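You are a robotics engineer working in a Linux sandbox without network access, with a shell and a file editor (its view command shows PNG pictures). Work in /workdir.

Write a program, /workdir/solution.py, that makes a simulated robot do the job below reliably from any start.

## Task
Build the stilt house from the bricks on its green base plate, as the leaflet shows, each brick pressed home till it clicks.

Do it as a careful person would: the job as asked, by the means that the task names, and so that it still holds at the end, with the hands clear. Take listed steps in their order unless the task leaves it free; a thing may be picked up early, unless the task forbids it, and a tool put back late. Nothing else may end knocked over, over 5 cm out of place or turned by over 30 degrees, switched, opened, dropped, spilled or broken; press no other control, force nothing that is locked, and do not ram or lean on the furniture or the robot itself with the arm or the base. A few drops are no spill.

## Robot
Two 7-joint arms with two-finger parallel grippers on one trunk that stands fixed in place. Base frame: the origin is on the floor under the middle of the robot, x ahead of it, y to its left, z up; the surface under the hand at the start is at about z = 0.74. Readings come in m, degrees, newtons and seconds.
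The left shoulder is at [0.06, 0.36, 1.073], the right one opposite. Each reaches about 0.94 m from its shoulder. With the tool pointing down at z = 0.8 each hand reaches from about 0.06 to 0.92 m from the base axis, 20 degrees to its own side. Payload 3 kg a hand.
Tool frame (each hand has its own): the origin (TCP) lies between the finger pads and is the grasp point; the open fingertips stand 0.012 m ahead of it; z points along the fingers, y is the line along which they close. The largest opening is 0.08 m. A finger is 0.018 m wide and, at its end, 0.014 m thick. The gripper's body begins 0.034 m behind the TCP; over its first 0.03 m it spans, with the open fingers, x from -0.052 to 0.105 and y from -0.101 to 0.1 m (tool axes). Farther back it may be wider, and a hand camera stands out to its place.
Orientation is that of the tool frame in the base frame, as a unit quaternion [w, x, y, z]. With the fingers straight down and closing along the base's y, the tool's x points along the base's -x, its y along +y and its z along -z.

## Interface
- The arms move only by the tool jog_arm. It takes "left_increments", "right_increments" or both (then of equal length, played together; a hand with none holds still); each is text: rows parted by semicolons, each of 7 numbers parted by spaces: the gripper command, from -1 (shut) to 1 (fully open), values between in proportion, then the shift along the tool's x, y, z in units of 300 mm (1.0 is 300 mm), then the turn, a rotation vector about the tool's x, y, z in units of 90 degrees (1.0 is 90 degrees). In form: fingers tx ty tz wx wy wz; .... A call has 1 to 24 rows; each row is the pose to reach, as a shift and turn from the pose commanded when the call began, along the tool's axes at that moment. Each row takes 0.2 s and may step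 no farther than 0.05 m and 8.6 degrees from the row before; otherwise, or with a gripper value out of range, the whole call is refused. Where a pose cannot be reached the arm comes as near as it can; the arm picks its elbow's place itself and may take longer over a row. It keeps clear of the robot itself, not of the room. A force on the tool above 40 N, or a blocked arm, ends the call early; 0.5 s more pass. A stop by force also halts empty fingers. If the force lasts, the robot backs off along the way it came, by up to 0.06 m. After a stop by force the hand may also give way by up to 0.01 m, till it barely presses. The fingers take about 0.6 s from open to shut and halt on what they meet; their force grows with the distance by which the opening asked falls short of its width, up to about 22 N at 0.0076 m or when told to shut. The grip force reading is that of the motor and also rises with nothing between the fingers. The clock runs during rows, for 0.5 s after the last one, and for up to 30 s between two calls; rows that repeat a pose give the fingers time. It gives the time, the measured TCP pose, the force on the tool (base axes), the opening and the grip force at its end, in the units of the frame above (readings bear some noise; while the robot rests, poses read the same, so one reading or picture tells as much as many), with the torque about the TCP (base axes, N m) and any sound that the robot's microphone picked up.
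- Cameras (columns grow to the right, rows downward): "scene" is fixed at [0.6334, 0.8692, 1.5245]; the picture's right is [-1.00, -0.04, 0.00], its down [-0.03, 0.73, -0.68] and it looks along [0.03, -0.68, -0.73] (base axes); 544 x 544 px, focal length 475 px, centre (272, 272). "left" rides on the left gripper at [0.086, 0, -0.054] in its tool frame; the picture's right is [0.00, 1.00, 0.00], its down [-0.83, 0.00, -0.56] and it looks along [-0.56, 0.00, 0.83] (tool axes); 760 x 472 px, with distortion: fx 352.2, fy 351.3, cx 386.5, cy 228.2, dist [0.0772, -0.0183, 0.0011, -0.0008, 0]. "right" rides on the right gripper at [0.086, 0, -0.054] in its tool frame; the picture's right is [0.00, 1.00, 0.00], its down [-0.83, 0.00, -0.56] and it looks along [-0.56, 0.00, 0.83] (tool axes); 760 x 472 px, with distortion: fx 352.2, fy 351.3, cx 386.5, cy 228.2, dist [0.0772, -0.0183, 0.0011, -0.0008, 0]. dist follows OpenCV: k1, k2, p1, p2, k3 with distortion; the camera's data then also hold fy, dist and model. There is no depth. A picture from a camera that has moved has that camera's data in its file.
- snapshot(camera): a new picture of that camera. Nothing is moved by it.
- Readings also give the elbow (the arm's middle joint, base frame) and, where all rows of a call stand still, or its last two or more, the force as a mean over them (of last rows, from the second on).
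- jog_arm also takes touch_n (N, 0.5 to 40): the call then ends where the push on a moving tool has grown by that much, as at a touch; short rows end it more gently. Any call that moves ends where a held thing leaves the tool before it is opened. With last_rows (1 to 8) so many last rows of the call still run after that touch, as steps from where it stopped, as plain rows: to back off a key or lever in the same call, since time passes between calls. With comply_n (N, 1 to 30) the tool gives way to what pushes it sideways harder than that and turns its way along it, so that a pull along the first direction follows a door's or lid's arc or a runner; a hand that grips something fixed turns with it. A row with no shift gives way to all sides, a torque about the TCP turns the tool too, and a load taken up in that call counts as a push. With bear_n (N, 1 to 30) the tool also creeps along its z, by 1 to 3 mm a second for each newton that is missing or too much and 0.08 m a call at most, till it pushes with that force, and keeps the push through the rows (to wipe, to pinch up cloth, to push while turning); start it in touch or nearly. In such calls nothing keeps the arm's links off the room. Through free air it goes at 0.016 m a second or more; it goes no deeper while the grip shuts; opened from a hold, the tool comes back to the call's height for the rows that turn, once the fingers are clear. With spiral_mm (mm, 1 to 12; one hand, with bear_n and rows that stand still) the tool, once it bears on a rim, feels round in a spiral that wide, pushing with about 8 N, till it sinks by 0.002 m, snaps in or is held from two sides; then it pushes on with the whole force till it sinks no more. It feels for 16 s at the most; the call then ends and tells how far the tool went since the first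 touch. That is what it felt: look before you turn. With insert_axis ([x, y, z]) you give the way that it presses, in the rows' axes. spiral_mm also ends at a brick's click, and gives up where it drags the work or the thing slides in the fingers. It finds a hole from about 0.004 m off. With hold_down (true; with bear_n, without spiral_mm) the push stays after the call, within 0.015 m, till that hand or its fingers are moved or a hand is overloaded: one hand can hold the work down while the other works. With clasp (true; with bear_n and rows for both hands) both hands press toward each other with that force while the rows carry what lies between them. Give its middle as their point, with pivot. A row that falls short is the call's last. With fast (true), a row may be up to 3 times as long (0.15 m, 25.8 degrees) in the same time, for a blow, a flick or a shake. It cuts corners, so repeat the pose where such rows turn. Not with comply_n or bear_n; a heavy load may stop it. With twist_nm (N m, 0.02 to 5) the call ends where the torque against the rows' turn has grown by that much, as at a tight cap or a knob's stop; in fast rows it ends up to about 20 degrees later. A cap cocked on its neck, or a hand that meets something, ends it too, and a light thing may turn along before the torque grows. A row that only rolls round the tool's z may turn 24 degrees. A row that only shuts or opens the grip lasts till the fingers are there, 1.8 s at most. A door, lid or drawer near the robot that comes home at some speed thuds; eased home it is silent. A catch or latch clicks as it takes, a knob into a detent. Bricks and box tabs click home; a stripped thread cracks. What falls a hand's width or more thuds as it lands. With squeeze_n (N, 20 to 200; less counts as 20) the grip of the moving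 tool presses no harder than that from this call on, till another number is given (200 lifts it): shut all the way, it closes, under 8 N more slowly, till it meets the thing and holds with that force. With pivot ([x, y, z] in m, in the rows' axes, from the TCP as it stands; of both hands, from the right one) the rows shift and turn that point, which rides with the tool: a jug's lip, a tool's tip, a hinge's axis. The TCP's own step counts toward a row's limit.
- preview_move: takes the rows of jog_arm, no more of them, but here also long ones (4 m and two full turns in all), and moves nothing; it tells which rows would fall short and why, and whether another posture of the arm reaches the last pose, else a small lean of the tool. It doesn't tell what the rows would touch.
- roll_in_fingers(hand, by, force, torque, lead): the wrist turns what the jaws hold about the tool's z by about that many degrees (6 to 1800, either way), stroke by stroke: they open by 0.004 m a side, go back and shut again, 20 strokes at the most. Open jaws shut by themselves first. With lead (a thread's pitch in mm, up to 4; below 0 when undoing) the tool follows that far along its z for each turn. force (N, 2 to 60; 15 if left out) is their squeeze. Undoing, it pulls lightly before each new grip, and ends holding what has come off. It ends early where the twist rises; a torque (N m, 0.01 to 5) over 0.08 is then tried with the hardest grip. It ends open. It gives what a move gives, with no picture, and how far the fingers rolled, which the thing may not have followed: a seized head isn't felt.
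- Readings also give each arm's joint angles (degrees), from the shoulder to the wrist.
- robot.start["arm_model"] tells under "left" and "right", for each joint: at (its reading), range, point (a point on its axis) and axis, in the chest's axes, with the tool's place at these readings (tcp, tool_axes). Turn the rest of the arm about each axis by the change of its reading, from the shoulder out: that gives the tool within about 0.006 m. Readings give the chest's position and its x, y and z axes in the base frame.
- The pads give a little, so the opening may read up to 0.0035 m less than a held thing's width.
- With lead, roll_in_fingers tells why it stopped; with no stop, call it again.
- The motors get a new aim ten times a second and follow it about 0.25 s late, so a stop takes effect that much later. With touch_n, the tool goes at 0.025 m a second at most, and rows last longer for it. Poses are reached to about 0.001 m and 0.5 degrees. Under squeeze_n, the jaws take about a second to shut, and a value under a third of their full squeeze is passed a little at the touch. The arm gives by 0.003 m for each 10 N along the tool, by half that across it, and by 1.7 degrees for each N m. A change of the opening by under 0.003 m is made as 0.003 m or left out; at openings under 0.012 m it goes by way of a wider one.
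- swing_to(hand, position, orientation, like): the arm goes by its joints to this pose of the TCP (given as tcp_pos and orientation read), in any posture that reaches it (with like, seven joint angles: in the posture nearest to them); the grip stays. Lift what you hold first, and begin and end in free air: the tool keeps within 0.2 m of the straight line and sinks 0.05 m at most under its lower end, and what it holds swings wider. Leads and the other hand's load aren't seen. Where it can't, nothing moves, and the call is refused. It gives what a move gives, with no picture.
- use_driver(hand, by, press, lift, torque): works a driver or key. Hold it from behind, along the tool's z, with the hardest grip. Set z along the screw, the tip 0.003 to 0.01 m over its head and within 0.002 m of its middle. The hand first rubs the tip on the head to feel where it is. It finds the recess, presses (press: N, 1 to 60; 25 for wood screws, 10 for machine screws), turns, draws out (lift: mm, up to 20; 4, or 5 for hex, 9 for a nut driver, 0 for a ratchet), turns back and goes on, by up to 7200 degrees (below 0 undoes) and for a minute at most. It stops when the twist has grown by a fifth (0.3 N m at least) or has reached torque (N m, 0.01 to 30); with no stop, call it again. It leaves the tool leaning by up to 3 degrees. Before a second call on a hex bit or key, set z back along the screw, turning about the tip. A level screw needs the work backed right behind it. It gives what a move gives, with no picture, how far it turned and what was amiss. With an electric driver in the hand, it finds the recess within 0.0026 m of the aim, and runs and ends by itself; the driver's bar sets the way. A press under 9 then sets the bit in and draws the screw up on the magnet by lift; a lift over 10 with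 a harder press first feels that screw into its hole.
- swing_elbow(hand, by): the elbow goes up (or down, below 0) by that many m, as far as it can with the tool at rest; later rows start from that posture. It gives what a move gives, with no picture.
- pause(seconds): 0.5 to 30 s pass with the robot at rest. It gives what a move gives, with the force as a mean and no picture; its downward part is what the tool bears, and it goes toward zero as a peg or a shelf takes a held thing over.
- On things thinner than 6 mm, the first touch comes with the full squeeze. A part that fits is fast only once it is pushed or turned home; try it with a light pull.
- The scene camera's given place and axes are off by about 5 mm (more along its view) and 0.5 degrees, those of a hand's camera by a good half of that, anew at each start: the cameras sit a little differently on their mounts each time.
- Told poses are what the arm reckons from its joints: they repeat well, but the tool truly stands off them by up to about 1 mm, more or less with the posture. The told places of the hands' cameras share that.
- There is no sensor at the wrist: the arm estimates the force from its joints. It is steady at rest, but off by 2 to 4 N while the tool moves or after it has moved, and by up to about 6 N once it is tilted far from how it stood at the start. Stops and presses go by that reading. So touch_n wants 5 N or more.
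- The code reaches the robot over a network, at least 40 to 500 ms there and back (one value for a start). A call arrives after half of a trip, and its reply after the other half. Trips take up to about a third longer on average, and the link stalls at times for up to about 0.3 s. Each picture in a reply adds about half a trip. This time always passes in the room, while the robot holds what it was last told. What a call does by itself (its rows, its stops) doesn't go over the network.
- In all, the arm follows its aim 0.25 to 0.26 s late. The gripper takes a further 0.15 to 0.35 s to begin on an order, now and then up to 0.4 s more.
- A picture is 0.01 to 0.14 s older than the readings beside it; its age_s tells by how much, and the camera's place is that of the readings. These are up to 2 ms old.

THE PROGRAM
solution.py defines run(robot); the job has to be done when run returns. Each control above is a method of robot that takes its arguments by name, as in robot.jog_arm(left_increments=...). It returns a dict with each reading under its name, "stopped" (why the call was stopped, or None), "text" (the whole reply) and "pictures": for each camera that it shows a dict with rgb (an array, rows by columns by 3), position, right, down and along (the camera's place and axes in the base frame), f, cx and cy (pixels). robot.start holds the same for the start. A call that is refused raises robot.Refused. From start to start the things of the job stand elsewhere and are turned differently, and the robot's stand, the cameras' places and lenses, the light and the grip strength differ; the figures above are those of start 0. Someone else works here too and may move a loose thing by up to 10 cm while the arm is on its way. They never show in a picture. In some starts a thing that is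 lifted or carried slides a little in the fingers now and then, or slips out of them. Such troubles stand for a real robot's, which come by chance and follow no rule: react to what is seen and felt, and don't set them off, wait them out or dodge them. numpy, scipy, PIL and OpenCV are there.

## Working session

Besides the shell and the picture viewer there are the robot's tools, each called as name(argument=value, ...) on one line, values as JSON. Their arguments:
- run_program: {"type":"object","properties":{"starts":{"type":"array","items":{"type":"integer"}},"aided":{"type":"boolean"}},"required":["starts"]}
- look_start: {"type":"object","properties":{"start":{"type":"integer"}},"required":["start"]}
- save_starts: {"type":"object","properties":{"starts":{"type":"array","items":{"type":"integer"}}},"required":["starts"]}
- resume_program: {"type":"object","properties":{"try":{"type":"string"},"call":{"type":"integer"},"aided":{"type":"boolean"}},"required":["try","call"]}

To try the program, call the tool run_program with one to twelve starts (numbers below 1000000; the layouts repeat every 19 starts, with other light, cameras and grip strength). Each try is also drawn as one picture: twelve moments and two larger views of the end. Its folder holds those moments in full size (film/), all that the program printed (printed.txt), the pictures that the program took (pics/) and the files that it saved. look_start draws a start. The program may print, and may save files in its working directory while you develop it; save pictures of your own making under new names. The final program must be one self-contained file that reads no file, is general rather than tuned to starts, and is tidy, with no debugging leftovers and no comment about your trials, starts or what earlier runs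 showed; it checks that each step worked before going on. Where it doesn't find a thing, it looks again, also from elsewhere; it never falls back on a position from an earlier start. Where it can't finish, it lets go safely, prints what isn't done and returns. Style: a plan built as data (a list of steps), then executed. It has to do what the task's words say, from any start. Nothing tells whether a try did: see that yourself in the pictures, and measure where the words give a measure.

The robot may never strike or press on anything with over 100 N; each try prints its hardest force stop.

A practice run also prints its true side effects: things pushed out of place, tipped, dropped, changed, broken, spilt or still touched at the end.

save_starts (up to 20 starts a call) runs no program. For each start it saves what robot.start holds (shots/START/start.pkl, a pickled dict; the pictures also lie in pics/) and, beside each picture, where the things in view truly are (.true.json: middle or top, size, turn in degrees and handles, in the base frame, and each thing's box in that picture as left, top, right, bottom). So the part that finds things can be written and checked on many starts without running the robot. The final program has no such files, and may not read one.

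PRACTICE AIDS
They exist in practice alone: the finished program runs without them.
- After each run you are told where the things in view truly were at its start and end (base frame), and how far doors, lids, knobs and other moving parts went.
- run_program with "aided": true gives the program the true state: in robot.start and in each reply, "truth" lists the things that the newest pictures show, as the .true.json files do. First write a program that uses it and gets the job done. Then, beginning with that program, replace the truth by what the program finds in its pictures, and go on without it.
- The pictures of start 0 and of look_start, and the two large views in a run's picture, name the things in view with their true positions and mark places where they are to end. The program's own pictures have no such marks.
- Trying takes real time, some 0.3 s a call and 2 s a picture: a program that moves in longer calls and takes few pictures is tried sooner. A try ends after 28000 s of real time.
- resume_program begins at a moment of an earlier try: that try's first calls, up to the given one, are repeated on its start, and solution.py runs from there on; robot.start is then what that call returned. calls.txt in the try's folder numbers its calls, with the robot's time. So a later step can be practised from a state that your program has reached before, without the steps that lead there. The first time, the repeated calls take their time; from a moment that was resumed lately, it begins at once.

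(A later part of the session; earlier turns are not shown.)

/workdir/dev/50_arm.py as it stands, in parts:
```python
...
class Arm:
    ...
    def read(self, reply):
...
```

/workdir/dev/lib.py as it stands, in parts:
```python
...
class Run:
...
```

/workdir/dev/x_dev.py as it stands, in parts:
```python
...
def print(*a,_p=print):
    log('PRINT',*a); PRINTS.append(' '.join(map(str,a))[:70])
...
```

```bash
cd /workdir && cat dev/70_build.py
```

```text
# ---------------------------------------------------------------- doing it

APPROACH = 0.03             # height from which the hand goes straight down, feeling its way
LINED_UP = 0.0058           # heights of a held brick over its seat: just over the studs,
SET_ON = 0.0022             # lightly on them,
HOME = 0.0017               # and as good as home
DRAG_FORCE = 6
LOOKOUTS = [(0.25, -0.04), (-0.25, -0.02), (0, -0.08), (-0.3, 0.06), (-0.3, -0.12),
            (0.3, -0.12), (0.3, 0.06), (0, 0.1), (0.15, -0.03), (-0.15, -0.03)]
SLIDES = [shift(x, 0, z) @ turn(y=pitch) for x, z, pitch in
          box(np.arange(-12, 13) * 0.001, np.arange(-2, 4) * 0.002, range(-9, 10, 3))]


def fit_held(view, part, tool, in_hand):
    """The pose of a brick between the fingers, where it may have slid; None if it isn't seen.
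    A short brick's pitch shows only faintly, so a small one is not believed."""
    near = tool @ in_hand
    slid = view.search(part.alone, near, inverse(in_hand) @ np.array(SLIDES) @ in_hand)
    free = view.fit(part.alone, slid, [0.003] * 3 + [3] * 3)
    spread = [0.002, 0.002, 0.001, 0.5, 0.8 if part.form == "block" else 0.12, 2]
    fit = best_of(view.fit(part.alone, pose, spread) for pose in (near, shift(*(free.pose - near)[:3, 3]) @ near))
    if free.support > fit.support + 0.04 and abs(free.pose[:3, 0] @ near[:3, 2]) * part.half[0] > 0.0012:
        fit = free
    rounding = 0 if part.form == "block" else 0.0003    # of its edges makes it look farther off
    return shift(*rounding * tool[:3, 0]) @ fit.pose if fit.support > 0.55 else None


class Builder:
    def __init__(self, robot):
        self.robot, self.scene = robot, Scene()
        self.arms = [Arm(robot, side) for side in ("left", "right")]
        self.lost = []          # the kinds of brick that the last search didn't find

    # ---- getting about

    def cruise(self, arm, goal):
        """Goes to a pose, over whatever stands in the way."""
        terrain, shape = Terrain(self.scene, 0.02), arm.shape()
        slack = min(0.03, arm.slack(arm.pose), arm.slack(goal)) - 1e-6
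        poses = [arm.pose] + [arm.drawn_in(pose, slack) for pose in arm.between(arm.pose, goal, 0.03)]
        least = [pose[2, 3] + 0.014 - terrain.headroom(apply(pose, shape)) for pose in poses]
        least = maximum_filter1d(least, 3)
        arch = np.minimum(np.maximum.accumulate(least), np.maximum.accumulate(least[::-1])[::-1])
        arm.go(*[shift(z=max(0, z - pose[2, 3])) @ pose for pose, z in zip(poses, arch)], goal)

    def park(self, arm):
        berth = level(0.57, 0.59 * arm.outward, TABLE_HEIGHT + 0.26, -60 * arm.outward) @ DOWN
        if np.abs(arm.miss(berth)).max() > 0.02:
            self.cruise(arm, berth)
            arm.unwind()

    def travel(self, arm, goal):
        self.park(self.arms[arm is self.arms[0]])
        self.cruise(arm, goal)

    def look_at(self, point, arm=None, height=0.21, yaw=0, lean=0):
        """A picture of a point from above, or from as near to there as the arm may go."""
        arm = arm or min(self.arms, key=lambda arm: np.linalg.norm(point - arm.shoulder))
        arm.asked_opening = 0 if arm.load else FULL_OPENING
        azimuth, terrain = arm.azimuth(shift(*point)), Terrain(self.scene, 0.02)
        pose = level(*point, azimuth / 2 + yaw) @ turn(x=lean) @ DOWN @ shift(0.05, 0, -height)
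        for _ in range(40):
            if terrain.headroom(apply(pose, arm.shape())) < 0.03:
                pose = shift(*-0.008 * heading(azimuth), 0.004) @ pose
            pose = arm.drawn_in(pose, 0.04)
        self.travel(arm, pose)
        view = arm.look()
        if arm.load:
            view.blockers.append((arm.load.part, arm.pose @ arm.load.pose))
        return view

    # ---- finding things

    def find_plate(self):
        at_start = (arm.view(self.robot.start["pictures"][arm.side]) for arm in self.arms
                    if arm.reply is self.robot.start)
        around = (self.look_at(np.array([x, y, TABLE_HEIGHT]), height=0.26)
                  for x in (0.7, 0.58) for y in (0.15, 0.45, -0.15, -0.45))
        for view in itertools.chain(at_start, around):
            pose = self.scene.find_plate(view)
            if pose is not None:
                return self.scene.start_from(pose)
        raise Setback("the base plate wasn't found")

    def calibrate(self, arm):
        """Finds how the camera sits on the hand, from the plate as seen from several sides."""
        house, sightings = self.scene.house, []
        for yaw, lean in [(-70, 0), (0, 22), (0, -22), (70, 0), (-50, 0), (20, 18), (-20, -18), (50, 0)] * 2:
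            view = self.look_at(house.middle, arm, 0.18, yaw, lean)
            pose = self.scene.find_plate(view)
            if pose is None:
                continue
            if gap(pose, house.pose) > 0.02:
                sightings = []
            house.pose = pose
            sightings = sightings[-3:] + [(view.told, inverse(view.pose) @ pose)]
            if len(sightings) == 4:
                correction, pose, error = hand_eye(sightings, pose)
                if error < 0.001:
                    arm.correction = correction
                    return self.scene.start_from(pose)
        raise Setback(f"the {arm.side} camera doesn't see the plate well")

    def survey(self, point, arm=None, height=0.21, yaw=0, fallen=True):
        """Brings what lies round a point up to date.  A brick that seems to have fallen over
        counts only if it is also seen from another side."""
        scene, known = self.scene, list(self.scene.loose)
        scene.update(self.look_at(point, arm, height, yaw), fallen)
        for brick in [brick for brick in scene.loose if brick not in known]:
            views = (self.look_at(brick.middle, arm, 0.16, other) for other in (-45, 45))
            if not (scene.stands_flat(brick.pose) or any(brick in scene.update(view) for view in views)):
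                scene.loose = [other for other in scene.loose if other is not brick]

    def search(self, near=None, fallen=True):
        """Looks for the bricks that are missing: round a place first, then all over the ground."""
        scene = self.scene
        looks = [] if near is None else [(near, yaw) for yaw in (80, -80)]
        looks += [(apply(scene.frame, [x, y, 0]), 0) for x, y in LOOKOUTS]
        looks += [(scene.house.middle + [0.06, -0.06 * side, 0], 90 * side) for side in (1, -1)]
        for point, yaw in looks:
            if scene.missing():
                self.survey(point, yaw=yaw, fallen=fallen)
        self.lost = scene.missing()

    def prepare(self):
        """Finds the plate, how the cameras sit, and the bricks."""
        for tries_left in (2, 1, 0):
            try:
                self.find_plate()
                for arm in self.arms:
                    self.calibrate(arm)
                self.search(fallen=False)
                return self.scene.set_area_round_kit()
            except Setback:
                if not tries_left:
                    raise

    def make_sure(self, move, view):
        """Checks in a fresh picture that the thing is where it was, with nothing in the way."""
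        thing, expected, known = move.thing, move.thing.pose, set(self.scene.loose)
        seen = self.scene.update(view)
        there = self.scene.follow_house(view) if thing is self.scene.house else thing in seen
        if not there or gap(thing.pose, expected) > self.scene.doubt(expected):
            raise Setback(f"the {thing.part.name} is not where it was")
        blockers = Terrain(self.scene, 0, thing).in_the_way(move.swept[0], clearance=-0.002)
        if blockers is None or set(blockers) - known:
            raise Setback(f"something has come in the way of the {thing.part.name}")

    def sight(self, arm, brick, seat):
        """Sees the brick between the fingers and the house in one picture.  Returns how far the
        brick's studs are to the side of their places, and how high it is over its seat."""
        view, part = arm.look(), brick.part
        pose = fit_held(view, part, arm.pose, brick.pose)
        if pose is None:
            raise Setback(f"the {part.name} sits badly in the fingers")
        brick.pose = inverse(arm.pose) @ pose
        if not self.scene.follow_house(view, [(part, pose)]):
            raise Setback("the house is not where it was")
        off = apply(inverse(self.scene.house.pose @ seat) @ pose, part.bulk) - part.bulk
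        return np.linalg.norm(off[part.bulk[:, 2] < 0.004, :2], axis=1).max(), off[:, 2].mean()

    # ---- moving loose things

    def take(self, move):
        arm, brick, hold = move.arm, move.thing, move.hold
        opening = opening_for(brick.part, hold)
        if (brick.pose @ hold)[2, 0] < -0.05:       # the camera would look along the table
            view = self.look_at(brick.middle, arm, height=0.13)
        else:
            arm.asked_opening = opening
            self.travel(arm, shift(z=APPROACH) @ brick.pose @ hold)
            view = arm.look()
        self.make_sure(move, view)
        arm.asked_opening, tool = opening, brick.pose @ hold
        if np.abs(arm.miss(shift(z=APPROACH) @ tool)).max() > 0.01:
            self.cruise(arm, shift(z=APPROACH) @ tool)
        arm.go(shift(z=0.022) @ tool, tool, touch_n=9)
        arm.settle(tool, 0.001)
        arm.grip(0)
        self.scene.loose.remove(brick)
        if abs(arm.opening + 0.015 - opening) > (0.015 if move.action == "turn" else 0.004):
            raise Setback(f"the fingers missed the {brick.part.name}")
        arm.load = Thing(brick.part, inverse(hold))
        self.rock_loose(arm)

    def rock_loose(self, arm):
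        """Rocks a held brick that may be wedged between studs, so that it won't lift the house."""
        start, pose = arm.pose, arm.pose @ arm.load.pose
        points = apply(pose, arm.load.part.bulk)
        if (self.scene.over_plate(pose[:3, 3]) and lean_of(pose) < 20
                and Terrain(self.scene, 0).in_the_way(points, clearance=0.014) is None):
            arm.move(*[start @ shift(z=GRIP_HEIGHT - 0.004) @ turn(x=roll) @ shift(z=-GRIP_HEIGHT)
                       for roll in (7, -7, 0)])

    def put_down(self, arm, goal, anyway=False):
        """Lowers the held brick by feel and lets it go; `anyway` also where it touches early."""
        brick, tool = arm.load, goal @ inverse(arm.load.pose)
        self.travel(arm, shift(z=APPROACH) @ tool)
        if arm.move(shift(z=0.008) @ tool, touch_n=7):
            arm.move(shift(z=0.0005) @ tool, step=0.003, touch_n=7)
        early = arm.pose[2, 3] - tool[2, 3]
        if early > 0.012 and not anyway:
            raise Setback(f"something is under the {brick.part.name}")
        self.let_go(arm, 0.015 if lean_of(goal) < 4 else 0.03)
        brick.pose = goal
        if lean_of(goal) < 4 and early < 0.005 and not anyway:
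            self.scene.loose.append(brick)
        else:
            arm.move(shift(z=0.1) @ arm.pose)
            self.survey(brick.middle, arm, height=0.17)

    @staticmethod
    def let_go(arm, wider=0.015):
        arm.load = None
        arm.grip(arm.opening + wider)
        arm.move(shift(z=APPROACH) @ arm.pose)

    def drag(self, move):
        """Slides a thing over the ground under the light push of a fingertip."""
        arm, thing = move.arm, move.thing
        self.make_sure(move, self.look_at(thing.middle, arm))
        arm.asked_opening, tool = 0, thing.pose @ move.hold
        self.travel(arm, shift(z=0.008) @ tool)
        push = arm.force[2] + DRAG_FORCE
        if arm.move(shift(z=-0.008) @ tool, step=0.002, touch_n=6):
            raise Setback(f"the fingertip missed the {thing.part.name}")
        legs = int(gap(move.goal, thing.pose) / 0.03) + 1
        leg = shift(*(move.goal - thing.pose)[:2, 3] / legs)
        for _ in range(legs):
            start = shift(z=np.clip((arm.force[2] - push) / 6000, -0.001, 0.003)) @ arm.pose
            if not arm.move(start, leg @ start, step=0.005, touch_n=14):
                break
            thing.pose = leg @ thing.pose
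        arm.move(shift(z=APPROACH) @ arm.pose)
        self.survey(thing.middle, arm)

    # ---- building

    @staticmethod
    def press(arm, seat, limit):
        """Presses straight down, step by step, till a little past the click; then eases off.
        The arm gives outward under the load, so it aims a little inward."""
        start = aim = arm.pose
        inward = -0.2 * heading(arm.azimuth(start))
        for _ in range(14):
            was_home = arm.clicked or arm.pose[2, 3] < seat[2, 3] + GRIP_HEIGHT + 0.001
            depth = np.clip((limit - arm.force[2]) / 4000, 0.0012, 0.0015 if was_home else 0.0035)
            target = shift(*inward * depth, arm.pose[2, 3] - start[2, 3] - depth) @ start
            aim = aim @ inverse(arm.pose) @ target
            if not arm.jog(arm.between(arm.pose, target, 0.0015)):
                return
            if was_home or arm.force[2] > limit:
                break
        arm.move(arm.pose @ inverse(aim) @ arm.pose, step=0.005)

    def set_on(self, arm, seat):
        """Sets the held brick on its studs and presses it down."""
        house, brick = self.scene.house, arm.load

        def over(height):
            tool = shift(z=height) @ house.pose @ seat @ inverse(brick.pose)
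            if not arm.reaches(tool, reserve=0.4):
                raise Setback("the house is out of reach")
            return tool

        arm.clicked, aside = False, 1.0
        for attempt in range(10):
            if aside > 0.004:
                self.travel(arm, over(APPROACH))
                aside, _ = self.sight(arm, brick, seat)
                continue
            if arm.pose[2, 3] > over(0.02)[2, 3]:
                arm.go(over(APPROACH))
            if arm.move(over(LINED_UP), touch_n=9):
                arm.settle(over(LINED_UP), 0.00035)
                arm.move(shift(z=over(SET_ON)[2, 3] - arm.pose[2, 3]) @ arm.pose, step=0.0012, touch_n=9)
            aside, height = (0, 0) if arm.clicked else self.sight(arm, brick, seat)
            if aside < 0.0006 + 0.00006 * attempt and height < LINED_UP:
                self.press(arm, house.pose @ seat, limit=31 if attempt < 4 else 35)
                if arm.clicked or self.sight(arm, brick, seat)[1] < HOME:
                    return
            arm.go(shift(z=0.007) @ arm.pose)
        raise Setback(f"the {brick.part.name} doesn't go down on its studs")

    def stands_proud(self, arm, part, seat):
        """Whether a brick that was just let go is seen to stand over its seat."""
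        try:
            return self.sight(arm, Thing(part, inverse(arm.pose) @ self.scene.house.pose @ seat), seat)[1] > HOME
        except Setback:
            return False

    def attach(self, arm, seat):
        """Presses the held brick home, lets go, and presses again if it doesn't look home."""
        house, part = self.scene.house, arm.load.part
        hold = inverse(arm.load.pose)
        self.set_on(arm, seat)
        self.let_go(arm)
        if self.stands_proud(arm, part, seat):
            heard, arm.clicked = arm.clicked, False
            arm.go(shift(z=0.004) @ house.pose @ seat @ hold, touch_n=9)
            arm.grip(0)
            self.press(arm, house.pose @ seat, limit=35)
            self.let_go(arm)
            if not (heard or arm.clicked) and self.stands_proud(arm, part, seat):
                raise Setback(f"the {part.name} doesn't click home")
        house.parts.append((part, seat))

    def make(self, move):
        if move.action == "drag":
            return self.drag(move)
        seat = inverse(self.scene.house.pose) @ move.goal
        self.take(move)
        if move.action == "attach":
            return self.attach(move.arm, seat)
        return self.put_down(move.arm, move.goal)

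    def recover(self, arm):
        """Looks at where the trouble was, and empties the hand."""
        place = np.r_[arm.pose[:2, 3], self.scene.ground]
        if arm.load:
            self.rock_loose(arm)
            arm.move(shift(z=APPROACH) @ arm.pose)
        else:
            self.let_go(arm, 0 if arm.asked_opening else 0.015)
        self.survey(place, arm, fallen=not arm.load)
        self.unload(arm)
        self.search(place)

    def unload(self, arm):
        if arm.load:
            move = Planner(self.scene, self.arms).put_down(arm)
            if not move or move.blockers:
                raise Setback(f"there is no room for the {arm.load.part.name}")
            self.put_down(arm, move.goal, anyway=True)

    def carry_out(self, step):
        """Makes one move after another till the step's brick is on the house."""
        scene, built = self.scene, len(self.scene.house.parts)
        failures, move = [], None
        for _ in range(30):
            try:
                if move:
                    self.recover(move.arm)
                if len(scene.missing()) > len(self.lost):
                    self.search()
                move = Planner(scene, self.arms, step, failures).next_move() or self.second_thoughts(step)
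                if move is None or len(failures) > 8:
                    return False
                self.make(move)
                move = None
            except Setback as setback:
                print(f"Looking again: {setback}.")
                failures += [move] if move else []
            if len(scene.house.parts) > built:
                return True
        return False

    def second_thoughts(self, step):
        """The next move, after a fresh look at everything."""
        for x, y in LOOKOUTS[:3]:
            self.survey(apply(self.scene.frame, [x, y, 0]))
        self.search()
        return Planner(self.scene, self.arms, step, last_resort=True).next_move()

    def withdraw(self):
        """Leaves both hands empty and clear of the work."""
        for action, arm in itertools.product((self.unload, self.park), self.arms):
            try:
                action(arm)
            except Setback as setback:
                print(f"While withdrawing, {setback}.")


def run(robot):
    builder, to_do = Builder(robot), list(PLAN)
    try:
        builder.prepare()
        while to_do and builder.carry_out(to_do[0]):
            to_do.pop(0)
    except Setback as setback:
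        print(f"Giving up: {setback}.")
    builder.withdraw()
    for step in to_do:
        print(f"Not done: {step}.")
    if not to_do:
        print("The stilt house is built.")
```

```bash
cd /workdir && cat dev/50_arm.py; cat dev/10_geom.py
```

```text
# ---------------------------------------------------------------- the arms

DOWN = turn(y=180)
FULL_OPENING = 0.08
FINGERTIP = 0.012
ARM_LENGTH = 0.7194         # shoulder to wrist, stretched
HAND_LENGTH = 0.207         # wrist to TCP, along the tool
WRIST_OFFSET = 0.088        # wrist to TCP, across the tool
WRIST_RANGE = 164
SLACK = 0.012               # of the arm's length is kept in reserve


def tilt_of(tool):
    """The rotation vector by which a tool leans from straight down."""
    axis = np.cross([0, 0, -1], tool[:3, 2])
    return axis / (np.linalg.norm(axis) + 1e-12) * lean_of(tool @ DOWN)


def finger_solids(opening):
    """The fingers as they stand in the hand camera's way, in the tool's frame."""
    solids = []
    for side in (1, -1):
        def out(*ys):
            return side * (opening / 2 + np.array(ys))
        solids.append(Solid(box((-0.0102, 0.0102), out(-0.0005, 0.017), (-0.011, 0.013))))
        solids.append(Solid(np.r_[box((-0.011, 0.011), out(0.008, 0.018), [-0.003]),
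                                  box((-0.014, 0.014), out(0.015, 0.038), [-0.04])]))
    return solids


@functools.lru_cache(None)
def hand_points(opening, spare=0.0):
    """Points on the fingers, the gripper's body and the camera, in the tool's frame; the last
    two with some room to spare under them."""
    finger = np.concatenate([lattice((-0.009, 0.009), (0, 0.015), (-0.004, FINGERTIP), 0.008),
                             lattice((-0.01, 0.01), (0.008, 0.022), (-0.014, -0.014), 0.008),
                             lattice((-0.011, 0.011), (0.012, 0.028), (-0.024, -0.024), 0.008)])
    finger[:, 1] += opening / 2
    body = np.concatenate([lattice((-0.052, 0.034), (-0.102, 0.102), (-0.034, -0.034), 0.015),
                           lattice((-0.052, 0.05), (-0.102, 0.102), (-0.13, -0.065), 0.035),
                           lattice((0.05, 0.107), (-0.013, 0.013), (-0.065, -0.047), 0.02)])
    return np.concatenate([finger, finger * [1, -1, 1], body + spare * UP])


def hand_eye(sightings, guess):
    """From pairs (told camera pose, pose of one level thing as seen from it): the camera's
    offset from its told pose, the thing's pose, and the largest disagreement left."""
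    def errors(x):
        back = inverse(guess @ from_vector(x[6:]))
        return np.array([to_vector(back @ told @ from_vector(x[:6]) @ seen) for told, seen in sightings])

    guess = levelled(guess, guess[2, 3])
    noise, mount = np.repeat([0.0003, 0.1], 3), np.repeat([0.003, 0.4], 3)
    x = least_squares(lambda x: np.r_[(errors(x) / noise).ravel(), x[:6] / mount, x[9:11] / 0.15],
                      np.zeros(12), x_scale=np.tile(mount, 2)).x
    return from_vector(x[:6]), guess @ from_vector(x[6:]), np.abs(errors(x)[:, :3]).max()


class Arm:
    def __init__(self, robot, side):
        self.robot, self.side = robot, side
        self.outward = 1 if side == "left" else -1
        joints = robot.start["arm_model"][side]
        self.shoulder = np.add(robot.start["chest position"], joints["point"][0])
        self.correction = np.eye(4)
        self.asked_opening = FULL_OPENING
        self.load = None        # the held brick, with its pose in the tool's frame
        self.clicked = False    # a brick was heard to click home, and not to pop off again
        self.read(robot.start)

    def read(self, reply):
        w, x, y, z = reply[self.side + "_orientation"]
        self.pose = shift(*reply[self.side + "_tcp_pos"])
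        self.pose[:3, :3] = Rotation.from_quat([x, y, z, w]).as_matrix()
        self.opening = reply[self.side + "_opening"]
        self.force = np.array(reply[self.side + "_force"])
        self.reply = reply
        for sound in re.findall(r"\b(click|pop)\b", reply["text"].partition("heard:")[2]):
            self.clicked = sound == "click"

    def view(self, picture):
        fingers = [(solid, self.pose) for solid in finger_solids(self.opening)]
        return View(picture, self.correction, fingers)

    def look(self):
        self.read(self.robot.pause(seconds=0.5))
        return self.view(self.robot.snapshot(camera=self.side)["pictures"][self.side])

    def shape(self):
        """Points of the hand and what it holds, in the tool's frame."""
        points = hand_points(self.asked_opening)
        return np.r_[points, apply(self.load.pose, self.load.part.bulk)] if self.load else points

    def azimuth(self, pose):
        return bearing(pose[:3, 3] - self.shoulder)

    def wrist(self, pose):
        """The hand's turn against the arm, in degrees from the middle of the wrist's range."""
        return wrap(bearing((self.shoulder - pose[:3, 3]) @ pose[:3, :3]) + 45 * self.outward)

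    def slack(self, pose):
        """By how much the arm could stretch farther."""
        x, y, z = (self.shoulder - pose[:3, 3]) @ pose[:3, :3]
        return ARM_LENGTH - np.hypot(np.hypot(x, y) - WRIST_OFFSET, z + HAND_LENGTH)

    def reaches(self, pose, reserve=1.0):
        return (self.slack(pose) > reserve * SLACK and pose[2, 2] < -0.6
                and abs(self.wrist(pose)) < WRIST_RANGE - reserve * 10)

    def drawn_in(self, pose, slack):
        """The pose, drawn toward the shoulder till the arm has this much slack."""
        for _ in range(100):
            if self.slack(pose) < slack:
                pose = shift(*-0.004 * heading(self.azimuth(pose))) @ pose
        return pose

    def between(self, start, end, step):
        """Poses from start to end, turning the way round that the wrist allows."""
        first, last = tilt_of(start), tilt_of(end)
        plumb = turn(*-first) @ start
        swing = (self.wrist(end) + self.azimuth(end)) - (self.wrist(start) + self.azimuth(start))
        swing += wrap(yaw_of(turn(*-last) @ end) - yaw_of(plumb) - swing)
        way = end[:3, 3] - start[:3, 3]
        count = int(max(np.linalg.norm(way) / step, (abs(swing) + np.linalg.norm(last - first)) / 8)) + 1
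        poses = []
        for part in np.arange(1, count + 1) / count:
            poses.append(turn(*first + (last - first) * part) @ turn(z=swing * part) @ plumb)
            poses[-1][:3, 3] = start[:3, 3] + way * part
        return poses

    def order(self, control, **arguments):
        """One call of the robot; False if the robot ended it early."""
        try:
            self.read(control(**arguments))
        except self.robot.Refused as refusal:
            raise Setback(f"the {self.side} arm refused to move: {refusal}") from refusal
        if self.load and self.opening < 0.012:
            part, self.load = self.load.part, None
            raise Setback(f"the {part.name} slipped out of the fingers")
        return not self.reply["stopped"]

    def jog(self, poses, **options):
        grip = 2 * self.asked_opening / FULL_OPENING - 1
        units = np.repeat([0.3, 90], 3)
        rows = [np.r_[grip, to_vector(inverse(self.pose) @ pose) / units] for pose in poses]
        text = "; ".join(" ".join(f"{value:.6f}" for value in row) for row in rows)
        return self.order(self.robot.jog_arm, **{self.side + "_increments": text}, **options)

    def unwind(self):
        """Brings the elbow back on top if it has worked its way round to the side."""
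        angles = self.reply[self.side + "_joint angles"]
        if abs(angles[2]) > 60:
            x, y, z, w = Rotation.from_matrix(self.pose[:3, :3]).as_quat().tolist()
            self.order(self.robot.swing_to, hand=self.side, position=self.pose[:3, 3].tolist(),
                       orientation=[w, x, y, z], like=self.robot.start[self.side + "_joint angles"])

    def move(self, *waypoints, step=0.04, **options):
        """Goes through the waypoints; False if the robot stopped on the way."""
        poses = []
        for start, end in zip((self.pose,) + waypoints, waypoints):
            poses += self.between(start, end, step)
        calls = np.array_split(poses, (len(poses) + 23) // 24)
        return all(self.jog(call, **options) for call in calls)

    def go(self, *waypoints, **options):
        """Like move, but it has to get there."""
        if not self.move(*waypoints, **options):
            raise Setback(f"the {self.side} arm was stopped: {self.reply['stopped']}")
        if np.abs(self.miss(waypoints[-1])).max() > 0.004:
            raise Setback(f"the {self.side} arm fell short")

    def miss(self, goal):
        """How far the ends of a long brick in the fingers would be from their goal."""
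        ends = box((-0.04, 0.04), [0], [0.019])
        return apply(self.pose, ends) - apply(goal, ends)

    def settle(self, goal, tolerance):
        """Creeps sideways up to a pose that the joints' friction keeps it from."""
        for _ in range(5):
            if np.linalg.norm(self.miss(goal)[:, :2], axis=1).max() > tolerance:
                goal = shift(z=self.pose[2, 3] - goal[2, 3]) @ goal
                self.jog([self.pose @ from_vector(0.6 * to_vector(inverse(self.pose) @ goal))] * 2)

    def grip(self, opening):
        self.asked_opening = min(opening, FULL_OPENING)
        self.jog([self.pose] * 3)


"""Builds the stilt house of the leaflet on its green base plate.

The hand cameras find the plate and the bricks by colour and fit their edges
and stud holes.  Each brick is lined up with the house in one picture that
shows both, set on the studs and pressed till it clicks.
"""
import functools
import itertools
import re
from collections import namedtuple

import cv2
import numpy as np
from scipy.ndimage import maximum_filter1d
from scipy.optimize import least_squares
from scipy.spatial import ConvexHull, cKDTree
from scipy.spatial.transform import Rotation


# ---------------------------------------------------------------- poses (4 x 4)

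UP = np.array([0.0, 0.0, 1.0])


def shift(x=0.0, y=0.0, z=0.0):
    pose = np.eye(4)
    pose[:3, 3] = x, y, z
    return pose


def turn(x=0.0, y=0.0, z=0.0):
    """A rotation vector, in degrees, as a pose."""
    pose = np.eye(4)
    pose[:3, :3] = cv2.Rodrigues(np.radians([x, y, z]))[0]
    return pose


def from_vector(vector):
    return shift(*vector[:3]) @ turn(*vector[3:])


def to_vector(pose):
    return np.r_[pose[:3, 3], Rotation.from_matrix(pose[:3, :3]).as_rotvec(degrees=True)]


def inverse(pose):
    return np.linalg.inv(pose)


def apply(pose, points):
    return np.asarray(points) @ pose[:3, :3].T + pose[:3, 3]


def wrap(degrees, period=360.0):
    return (degrees + period / 2) % period - period / 2


def bearing(vector):
    return np.degrees(np.arctan2(vector[1], vector[0]))


def heading(degrees):
    return np.array([np.cos(np.radians(degrees)), np.sin(np.radians(degrees))])


def yaw_of(pose):
    return bearing(pose[:2, 0])


def lean_of(pose):
    return np.degrees(np.arccos(np.clip(pose[2, 2], -1, 1)))


def level(x, y, z, yaw):
    return shift(x, y, z) @ turn(z=yaw)


def levelled(pose, z):
    return level(*pose[:2, 3], z, yaw_of(pose))


def gap(a, b):
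    """The horizontal distance between two poses."""
    return np.linalg.norm(a[:2, 3] - b[:2, 3])


def box(*axes):
    return np.array(list(itertools.product(*axes)), float)


def lattice(xs, ys, zs, spacing):
    """Points that fill a box."""
    return box(*[np.linspace(a, b, int(np.ceil(abs(b - a) / spacing)) + 1) for a, b in (xs, ys, zs)])
```

```bash
cd /workdir && cat dev/calls.py; python3 dev/calls.py 018_start21 277 286 | cut -c1-400; python3 dev/calls.py 018_start21 312 320 | cut -c1-400;  python3 dev/calls.py 018_start21 520 550 | cut -c1-400
```

```text
exec(open('/workdir/dev/lib.py').read())
R=Run(sys.argv[1])
for i in range(int(sys.argv[2]),int(sys.argv[3])+1):
    n,kw,r=R.calls[i-1]
    if n!='jog_arm': print(i,n); continue
    s='left' if 'left_increments' in kw else 'right'
    print(i,r['time_s'],s[0],kw[s+'_increments'].count(';')+1,{k:v for k,v in kw.items() if 'incr' not in k},r[s+'_tcp_pos'],'F',r[s+'_force'],'op',r[s+'_opening'],np.round(r[s+'_joint angles']).astype(int),(r['stopped'] or '')[:70])
277 snapshot
278 494.7 r 23 {} [0.5685, -0.5897, 0.9991] F [-1.1, -3.0, 0.7] op 0.0462 [-15   6 -10 122   2  52 -86] 
279 498.6 l 16 {} [0.7867, 0.3009, 0.8005] F [-0.2, 0.1, -1.9] op 0.0462 [ 141  -86 -104   75  -83   78  -66] 
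280 pause
281 snapshot
282 504.2 l 2 {'touch_n': 9} [0.7876, 0.301, 0.7726] F [-0.4, -0.6, -0.8] op 0.0462 [ 142  -88 -105   73  -83   76  -67] 
283 505.9 l 3 {} [0.7876, 0.3013, 0.7724] F [-0.2, -0.6, -1.0] op 0.031 [ 142  -88 -105   73  -83   76  -67] 
284 508.4 l 9 {} [0.798, 0.1275, 0.8059] F [0.8, 1.1, 0.2] op 0.031 [164 -95 -91  57 -94  86 -61] 
285 509.2 l 1 {} [0.798, 0.1292, 0.8354] F [2.0, 1.8, -1.3] op 0.031 [163 -90 -95  58 -88  86 -61] 
286 512.7 l 14 {} [0.7495, 0.1343, 0.9638] F [1.0, 1.3, -0.2] op 0.031 [153 -76 -94  75 -75  90  38] 
312 snapshot
313 578.2 l 5 {} [0.7736, 0.2657, 0.8916] F [-0.3, 0.1, 0.4] op 0.0799 [ 144  -67 -112   80  -63   74   32] 
314 pause
315 snapshot
316 587.5 l 16 {} [0.823, 0.2609, 0.801] F [-0.9, 0.7, -0.2] op 0.0459 [ 164  -81 -117   57  -92   85  119] 
317 589.4 l 2 {'touch_n': 9} [0.8243, 0.2615, 0.7712] F [0.3, 0.1, -0.3] op 0.0459 [ 164  -85 -116   55  -95   84  119] 
318 591.3 l 3 {} [0.8244, 0.2614, 0.7713] F [0.4, 0.1, -0.4] op 0.031 [ 164  -85 -116   55  -95   84  119] 
319 594.4 l 13 {} [0.739, 0.032, 0.8647] F [-0.4, 0.6, -1.7] op 0.031 [ 164  -93  -88   75 -104   91   80] 
320 595.4 l 1 {} [0.7383, 0.0328, 0.8948] F [0.8, 0.2, -1.1] op 0.031 [ 163  -88  -89   75 -100   91   80] 
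520 snapshot
521 963.5 r 22 {} [0.5705, -0.5906, 1.0027] F [-1.8, -0.8, 1.8] op 0.0462 [-24   6   0 121   0  52 -84] 
522 968.4 l 21 {} [0.7719, 0.1003, 0.8037] F [0.2, 1.5, 1.1] op 0.0462 [ 164  -84 -108   64  -76   76   78] 
523 pause
524 snapshot
525 972.2 l 2 {'touch_n': 9} [0.7721, 0.0998, 0.7731] F [-0.5, 2.0, -0.8] op 0.0462 [ 164  -91 -102   62  -85   79   79] 
526 974.3 l 3 {} [0.7721, 0.0997, 0.773] F [-0.7, 1.9, -0.8] op 0.031 [ 164  -91 -102   62  -85   79   79] 
527 976.8 l 20 {} [0.7451, 0.0512, 0.872] F [0.1, 1.8, -1.1] op 0.031 [164 -91 -88  67 -91  92  39] 
528 977.8 l 1 {} [0.7445, 0.0522, 0.9019] F [-0.5, 1.2, -1.0] op 0.031 [164 -87 -90  68 -87  92  39] 
529 979.5 l 5 {} [0.6967, 0.0618, 0.9623] F [0.9, 1.4, -1.5] op 0.031 [155 -82 -86  82 -83  95  46] 
530 pause
531 snapshot
532 988.4 l 14 {} [0.7057, 0.1143, 0.8021] F [0.5, 2.0, -1.1] op 0.031 [ 150  -85 -102   87  -85   78  -46] 
533 989.9 l 1 {'touch_n': 7} [0.7054, 0.1135, 0.7801] F [-0.1, 1.6, -0.2] op 0.031 [ 150  -87 -104   86  -86   76  -46] 
534 991.1 l 3 {'touch_n': 7} [0.7066, 0.1146, 0.7728] F [-0.3, 1.0, 0.2] op 0.031 [ 151  -86 -105   86  -85   75  -47] 
535 992.8 l 3 {} [0.7065, 0.1146, 0.7727] F [0.0, 1.0, 0.1] op 0.0459 [ 151  -86 -105   86  -85   75  -47] 
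536 993.8 l 1 {} [0.706, 0.1143, 0.8029] F [1.7, 2.6, -0.8] op 0.0459 [ 150  -84 -103   87  -83   77  -47] 
537 995.1 l 3 {} [0.7061, 0.1146, 0.9034] F [1.0, 1.9, -1.3] op 0.0459 [148 -77 -97  88 -76  84 -47] 
538 999.0 l 14 {} [0.6569, 0.1229, 0.9318] F [0.1, 0.9, -0.8] op 0.0799 [141 -68 -97 100 -70  80  48] 
539 pause
540 snapshot
541 1009.4 l 14 {} [0.7048, 0.1137, 0.8017] F [-0.6, 1.0, -0.4] op 0.0459 [ 150  -83 -104   87  -82   76  -47] 
542 pause
543 snapshot
544 1014.8 l 2 {'touch_n': 9} [0.7062, 0.114, 0.7735] F [-1.0, 1.0, -0.7] op 0.0459 [ 151  -85 -106   86  -84   74  -47] 
545 1016.5 l 3 {} [0.7063, 0.1143, 0.7737] F [-0.8, 1.0, -0.5] op 0.031 [ 151  -85 -106   86  -84   74  -47] 
546 1019.0 l 10 {} [0.7008, 0.0077, 0.871] F [-0.6, 0.9, -0.4] op 0.031 [164 -89 -91  75 -89  90 -37] 
547 1020.0 l 1 {} [0.701, 0.0081, 0.9005] F [0.1, 1.4, 0.1] op 0.031 [164 -86 -90  75 -87  91 -37] 
548 1023.3 l 13 {} [0.6522, 0.0201, 0.9637] F [0.4, 1.1, -1.6] op 0.031 [156 -76 -90  88 -76  91  50] 
549 pause
550 snapshot
```

```bash
cd /workdir && cat dev/lib.py; python3 - <<'E'
exec(open('/workdir/dev/lib.py').read())
R=Run('018_start21')
last=None
for i,(n,kw,r) in enumerate(R.calls,1):
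    if n=='swing_to': print(i,'SWING',kw, r and r['left_joint angles'], r and r['text'][:300])
    if n=='jog_arm' and 'left_increments' in kw and r:
        a=np.round(r['left_joint angles']).astype(int)
        if last is None or np.abs(a-last)[:6].max()>12:
            print(i,r['left_tcp_pos'],a, r['left_elbow']); last=a
        if i>330: break
E
```

```text
import glob, pickle, json, sys, time
for f in sorted(glob.glob('/workdir/dev/[1-8][0-9]_*.py')): exec(compile(open(f).read(), f, 'exec'))
np.set_printoptions(precision=3, suppress=True, linewidth=200)
KIND={p.name:p for p in BRICKS+[PLATE]}
def true_pose(t): return level(t['centre'][0],t['centre'][1],t['foot_top_z'][0],t['yaw'])
def mm(v): return np.r_[v[:3]*1000,v[3:]].round(2)
def draw(view, items, scale=2, gain=1.5, others=()):
    im=cv2.resize(np.clip(view.rgb[...,::-1]*gain,0,255).astype(np.uint8),None,fx=scale,fy=scale,interpolation=cv2.INTER_CUBIC)
    for parts,pose in items:
        e=view.edges(parts,pose,others)
        for p in view.project(apply(pose,e[0])):
            cv2.circle(im,tuple(np.round(((p+.5)*scale-.5)*16).astype(int)),12,(255,255,0),-1,cv2.LINE_AA,4)
    return im
from PIL import Image
import os
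class Run:
    def __init__(s,name):
        s.dir=glob.glob(f'/workdir/runs/{name}*')[0] if not os.path.isdir(f'/workdir/runs/{name}') else f'/workdir/runs/{name}'
        s.start,s.calls,s.states=pickle.load(open(s.dir+'/log.pkl','rb'))
    def state(s,call): return [x for x in s.states if x['call']<=call][-1]
    def view(s,call):
        st=s.state(call); p=dict(s.calls[st['call']-1][2]['pictures'][st['side']])
        f=sorted(glob.glob(s.dir+'/pics/*.png'),key=lambda f:int(os.path.basename(f).split('_')[0]))[3:][[x['call'] for x in s.states].index(st['call'])]
        p['rgb']=np.array(Image.open(f).convert('RGB'))
        return View(p,st['correction'],[(x,st['pose']) for x in finger_solids(st['opening'])])
    def scene(s,call):
        st=s.state(call); S=Scene()
        def un(t):
            T=Thing(KIND[t[0]],t[1]); T.parts=[(KIND[n],x) for n,x in t[2]]; return T
        S.house=un(st['house']); S.loose=[un(t) for t in st['loose']]; S.ground=st['ground']; S.frame=st['frame']; S.set_area(st['corners']); return S
    def truth(s,call): return s.calls[s.state(call)['call']-1][2].get('truth')
def montage(ims,path='/workdir/tmp/m.png',cols=2):
    ims=list(ims)
    while len(ims)%cols: ims.append(ims[0]*0)
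    cv2.imwrite(path,np.vstack([np.hstack(ims[i:i+cols]) for i in range(0,len(ims),cols)]))
def where(pose): return f"({pose[0,3]:.4f},{pose[1,3]:.4f},{pose[2,3]:.4f} y{yaw_of(pose):.1f} l{lean_of(pose):.1f})"
BGR={'red':(0,0,220),'brown':(30,60,110),'orange':(0,130,255),'yellow':(0,220,240),'white':(255,255,255),'green':(60,160,40)}
def plan_view(S,move=None,k=900):
    im=np.full((int(.6*k),int(1.2*k),3),120,np.uint8)
    def px(p): p=np.atleast_2d(p); return np.round(np.c_[(0.7-p[:,1])*k,(1.05-p[:,0])*k]).astype(np.int32)
    cv2.polylines(im,[cv2.convexHull(px(apply(S.frame,box(*S.corners.T,[0]))))],True,(200,160,90))
    for y in (.36,-.36): cv2.circle(im,tuple(px([.06,y])[0].tolist()),int(.789*k),(0,0,0))
    for part,pose in S.all_but(None): cv2.fillConvexPoly(im,cv2.convexHull(px(apply(pose,part.corners))),BGR[part.colour])
    if move:
        for p in px(move.swept[move.swept[:,2]<S.ground+.025]): im[min(max(p[1],0),im.shape[0]-1),min(max(p[0],0),im.shape[1]-1)]=(255,0,255)
    return im
def arms_of(R):
    class Rb: start=R.start
    return [Arm(Rb,x) for x in ('left','right')]
2 [0.7464, 0.0279, 0.9352] [ 18  49  13  66 -11  66 -54] [0.3321, 0.255, 1.2212]
5 [0.6632, -0.0545, 0.9217] [ 42  49  -5  65 -16  76  30] [0.281, 0.1669, 1.2159]
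8 [0.7461, 0.0422, 0.9222] [12 46 12 74 15 59 -2] [0.3351, 0.285, 1.2319]
11 [0.7029, -0.0464, 0.9348] [38 48 -8 67  7 65 84] [0.296, 0.1929, 1.2258]
14 [0.5681, 0.5892, 1.0015] [ -8   6 -17 122   2  52 -86] [0.17, 0.3988, 1.3779]
31 [0.7613, 0.218, 0.9616] [ 19  36 -10  83   7  61   3] [0.3031, 0.2899, 1.2801]
34 [0.7157, -0.0152, 0.9653] [32 45 -4 67  3 68 14] [0.3001, 0.2138, 1.239]
37 [0.7963, 0.0266, 0.7842] [30 64 -7 65  5 37 12] [0.3429, 0.211, 1.137]
40 [0.7373, 0.0263, 0.7753] [33 55 -7 85  4 27 14] [0.322, 0.203, 1.189]
42 [0.6706, -0.0225, 0.9648] [36 37 -5 81  4 62 15] [0.2701, 0.2161, 1.278]
45 [0.569, 0.5899, 1.0002] [ -3   7 -22 122   3  52 -86] [0.1711, 0.3969, 1.378]
101 [0.7996, 0.3201, 0.8005] [  -1   55    5   75   -6   50 -188] [0.365, 0.357, 1.189]
106 [0.6976, -0.0032, 0.8086] [  25   52    6   79   -6   49 -152] [0.3279, 0.2251, 1.2029]
123 [0.8674, 0.3127, 0.8008] [   6   62   -3   65   -4   39 -157] [0.377, 0.332, 1.1482]
128 [0.7554, 0.0886, 0.8012] [  30   51   -9   86   -7   32 -132] [0.3251, 0.224, 1.2079]
133 [0.7559, 0.0879, 0.8031] [ 40  59 -27  72  28  55  -4] [0.321, 0.19, 1.171]
156 [0.6311, 0.2619, 0.9019] [ 44  23 -35 120  20  43 -36] [0.225, 0.266, 1.339]
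157 [0.5698, 0.5899, 0.9992] [ 21   9 -47 122   8  52 -90] [0.1809, 0.377, 1.3761]
187 [0.7834, 0.2533, 0.8024] [  24   55  -21   78   23   51 -104] [0.3489, 0.2631, 1.1919]
192 [0.6985, 0.1441, 0.8022] [ 37  45 -20  96  21  43 -96] [0.3011, 0.216, 1.2399]
197 [0.7882, 0.2176, 0.9713] [ 38  48 -40  72  31  70  -8] [0.3121, 0.2339, 1.2379]
200 [0.8454, 0.2108, 0.7978] [ 32  66 -33  68  43  42 -20] [0.3511, 0.227, 1.1379]
204 [0.805, 0.2785, 0.7875] [ 31  58 -30  85  46  33 -31] [0.343, 0.2389, 1.181]
207 [0.7356, 0.3064, 0.9724] [ 42  37 -47  93  30  63 -15] [0.2751, 0.2459, 1.291]
210 [0.7915, 0.1592, 0.971] [ 38  51 -38  64  30  73  -5] [0.3181, 0.223, 1.2199]
213 [0.843, 0.1491, 0.8849] [ 30  55 -22  71  23  40 -95] [0.336, 0.2339, 1.194]
214 [0.8944, 0.1389, 0.7986] [  17   70   -4   59    0   16 -173] [0.3721, 0.2679, 1.1012]
217 [0.8444, 0.1254, 0.7872] [  22   62   -6   78    2    5 -172] [0.359, 0.2511, 1.147]
219 [0.7944, 0.1123, 0.7875] [  26   56   -9   92    1   -2 -169] [0.3409, 0.234, 1.1829]
221 [0.7689, 0.1152, 0.8936] [ 44  44 -29  91  30  34 -98] [0.2839, 0.199, 1.248]
222 [0.7448, 0.1204, 0.9706] [ 51  47 -46  78  34  70  -7] [0.276, 0.1871, 1.247]
225 [0.7961, 0.1133, 0.8016] [ 33  66 -26  58  27  61 -93] [0.347, 0.215, 1.1321]
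230 [0.6964, -0.035, 0.8272] [ 50  57 -26  73  27  56 -75] [0.284, 0.1499, 1.1839]
250 [0.6302, 0.2906, 0.9161] [ 51  23 -46 121  24  45 -85] [0.217, 0.259, 1.3408]
251 [0.571, 0.5897, 0.9996] [ 36  14 -63 121  15  54 -95] [0.1951, 0.3518, 1.37]
252 SWING {'hand': 'left', 'position': [0.571, 0.5897, 0.9996], 'orientation': [-0.0009995193467635223, 0.5007591927285248, 0.8655837542972105, 0.001999038693527045], 'like': [17.6, -2.9, 4.8, 126.2, 0.4, 56.7, 22.3]} [81.4, -70.5, -82.3, 115.7, -69.4, 88.0, -42.0] time_s: 454.2
left_tcp_pos: [0.5713, 0.5895, 0.9992]
left_orientation: [0.001, 0.501, 0.865, 0.002]
left_force: [0.4, 0.3, -1.6]
left_wrist_torque: [-0.19, 0.02, -0.02]
left_opening: 0.0462
left_finger_force: 0.0
left_joint angles: [81.4, -70.5, -82.3, 115.7, -69.4, 88.0, -42.0]
left_elbow: [0.0969,
279 [0.7867, 0.3009, 0.8005] [ 141  -86 -104   75  -83   78  -66] [0.3559, 0.4982, 1.0772]
284 [0.798, 0.1275, 0.8059] [164 -95 -91  57 -94  86 -61] [0.385, 0.37, 1.0431]
286 [0.7495, 0.1343, 0.9638] [153 -76 -94  75 -75  90  38] [0.3708, 0.4269, 1.146]
290 [0.7718, 0.0999, 0.7801] [ 164  -89 -105   63  -82   77   78] [0.3861, 0.373, 1.059]
295 [0.722, 0.1085, 0.9329] [152 -78 -93  82 -78  89  42] [0.3719, 0.435, 1.1319]
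298 [0.8094, 0.2718, 0.9722] [149 -76 -95  63 -75  92  28] [0.3661, 0.4479, 1.1429]
301 [0.8649, 0.2659, 0.8856] [146 -87 -96  67 -91  69 -63] [0.368, 0.4672, 1.0812]
302 [0.921, 0.2612, 0.7995] [ 156  -92 -112   52  -92   38 -156] [0.3779, 0.4191, 1.0289]
305 [0.8718, 0.2616, 0.7882] [ 146  -87 -116   71  -99   35 -144] [0.3642, 0.478, 1.053]
307 [0.823, 0.2616, 0.7885] [ 139  -81 -118   85 -105   34 -134] [0.3482, 0.5152, 1.0822]
309 [0.7964, 0.2637, 0.8944] [ 136  -72 -107   90  -81   59  -54] [0.3361, 0.5179, 1.1492]
310 [0.7717, 0.2645, 0.9729] [ 143  -62 -107   78  -59   81   30] [0.34, 0.4731, 1.199]
316 [0.823, 0.2609, 0.801] [ 164  -81 -117   57  -92   85  119] [0.386, 0.378, 1.086]
319 [0.739, 0.032, 0.8647] [ 164  -93  -88   75 -104   91   80] [0.386, 0.3701, 1.0618]
321 [0.6905, 0.0427, 0.9628] [158 -83 -85  81 -84  97  46] [0.38, 0.4029, 1.1188]
324 [0.8514, 0.1533, 0.8013] [ 155  -90 -108   62  -69   49  -27] [0.3801, 0.4211, 1.0462]
330 [0.7973, 0.1602, 0.9323] [ 162  -68 -115   62  -58   80   29] [0.374, 0.3852, 1.16]
```

```bash
cd /workdir && cat runs/018_start21/printed.txt | cut -c1-200 | tail -45; python3 - <<'E'
import pickle
s=pickle.load(open('/workdir/shots/0/start.pkl','rb'))
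print(s['arm_model']['left'])
E
```

```text
 689 1425.2 END cpu 305 built 11 41 ['Not done: brown two-by-six brick at (0, 0) in storey 5.']
{'at': [4.24, 0.92, -0.38, 127.17, 0.06, 51.87, 3.8], 'range': [[-164.0, 164.0], [-99.0, 99.0], [-164.0, 164.0], [6.0, 174.0], [-164.0, 164.0], [-33.0, 179.0], [-209.0, 119.0]], 'point': [[0.06, 0.36, 0.0], [0.06, 0.36, 0.0], [0.0651, 0.3596, 0.316], [0.1474, 0.3541, 0.3146], [0.4997, 0.3303, 0.1427], [0.4997, 0.3303, 0.1427], [0.5875, 0.3244, 0.0357]], 'axis': [[0.0, 0.0, -1.0], [0.0739, 0.9973, 0.0], [-0.016, 0.0012, -0.9999], [0.0674, 0.9977, 0.0001], [-0.7852, 0.0529, 0.6169], [0.0667, 0.9978, -0.0007], [-0.0006, 0.0007, 1.0]], 'slides': [False, False, False, False, False, False, False], 'tcp': [0.5876, 0.3243, -0.0643], 'tool_axes': [[-1.0, 0.0005, -0.0006], [0.0005, 1.0, -0.0007], [0.0006, -0.0007, -1.0]]}
```

```bash
cd /workdir && python3 - <<'E'
exec(open('/workdir/dev/lib.py').read())
for d in sorted(glob.glob('runs/01[2-8]*')):
    try: R=Run(os.path.basename(d))
    except Exception as e: print(d,e); continue
    mx={'left':0,'right':0}
    for i,(n,kw,r) in enumerate(R.calls,1):
        if n=='swing_to': print(d,i,'SWING',kw['hand'], prev[kw['hand']+'_joint angles'], r and r[kw['hand']+'_joint angles'])
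        if r and 'left_joint angles' in r:
            prev=r
            for s in mx: mx[s]=max(mx[s],abs(r[s+'_joint angles'][2]))
    print(d,mx)
E
```

```text
runs/012_start1 {'left': 31.8, 'right': 17.4}
runs/012_start2 {'left': 29.5, 'right': 28.5}
runs/012_start3 {'left': 39.1, 'right': 19.1}
runs/012_start4 {'left': 32.5, 'right': 22.5}
runs/012_start5 {'left': 28.3, 'right': 22.4}
runs/012_start6 {'left': 40.1, 'right': 21.4}
runs/012_start8 {'left': 30.6, 'right': 26.4}
runs/012_start9 {'left': 28.4, 'right': 33.1}
runs/013_start10 {'left': 43.3, 'right': 19.7}
runs/013_start11 {'left': 44.4, 'right': 30.1}
runs/013_start13 {'left': 54.7, 'right': 22.4}
runs/013_start14 {'left': 35.8, 'right': 23.4}
runs/013_start15 {'left': 42.9, 'right': 25.0}
runs/013_start17 {'left': 43.1, 'right': 43.1}
runs/014_start13 {'left': 19.9, 'right': 6.5}
runs/015_start17 {'left': 29.3, 'right': 4.3}
runs/016_start14 {'left': 36.6, 'right': 28.5}
runs/016_start15 {'left': 45.4, 'right': 27.8}
runs/016_start16 {'left': 44.4, 'right': 20.4}
runs/016_start18 {'left': 40.1, 'right': 28.7}
runs/016_start20 365 SWING left [35.0, 13.8, -61.6, 120.7, 15.4, 54.1, -94.7] [-41.0, 7.2, 16.9, 120.8, -2.0, 53.1, -82.5]
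runs/016_start20 {'left': 61.6, 'right': 26.8}
runs/016_start21 {'left': 32.8, 'right': 25.5}
runs/016_start25 {'left': 49.0, 'right': 23.5}
runs/016_start29 {'left': 42.8, 'right': 25.1}
runs/016_start30 {'left': 30.9, 'right': 19.9}
runs/016_start31 {'left': 19.1, 'right': 31.8}
runs/017_start20 [Errno 2] No such file or directory: '/workdir/runs/017_start20/log.pkl'
runs/018_start21 252 SWING left [36.4, 14.1, -62.8, 120.9, 15.3, 53.5, -95.1] [81.4, -70.5, -82.3, 115.7, -69.4, 88.0, -42.0]
runs/018_start21 388 SWING left [81.0, -64.9, -84.9, 115.6, -65.0, 83.8, -43.8] [81.9, -72.0, -81.9, 115.1, -70.1, 89.5, -41.9]
runs/018_start21 490 SWING left [79.5, -45.7, -92.4, 117.9, -49.6, 69.1, -51.6] [81.4, -70.8, -82.4, 115.7, -69.3, 88.0, -42.2]
runs/018_start21 689 SWING left [79.4, -45.1, -92.2, 117.9, -49.2, 69.4, -50.9] [81.5, -70.4, -82.2, 115.6, -69.0, 88.7, -41.3]
runs/018_start21 {'left': 141.2, 'right': 18.5}
runs/018_start38 {'left': 32.4, 'right': 25.4}
runs/018_start39 601 SWING left [34.1, 12.8, -60.3, 120.8, 13.7, 53.5, -93.9] [81.5, -70.5, -82.1, 115.5, -69.2, 88.4, -41.8]
runs/018_start39 {'left': 82.1, 'right': 34.0}
runs/018_start40 {'left': 43.9, 'right': 29.4}
runs/018_start41 {'left': 31.2, 'right': 26.2}
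runs/018_start44 586 SWING left [33.9, 12.7, -60.1, 120.9, 13.9, 53.2, -94.1] [81.5, -70.6, -82.2, 115.4, -69.1, 88.2, -42.3]
runs/018_start44 {'left': 82.2, 'right': 17.1}
runs/018_start48 {'left': 28.3, 'right': 29.9}
runs/018_start54 {'left': 51.0, 'right': 35.7}
```

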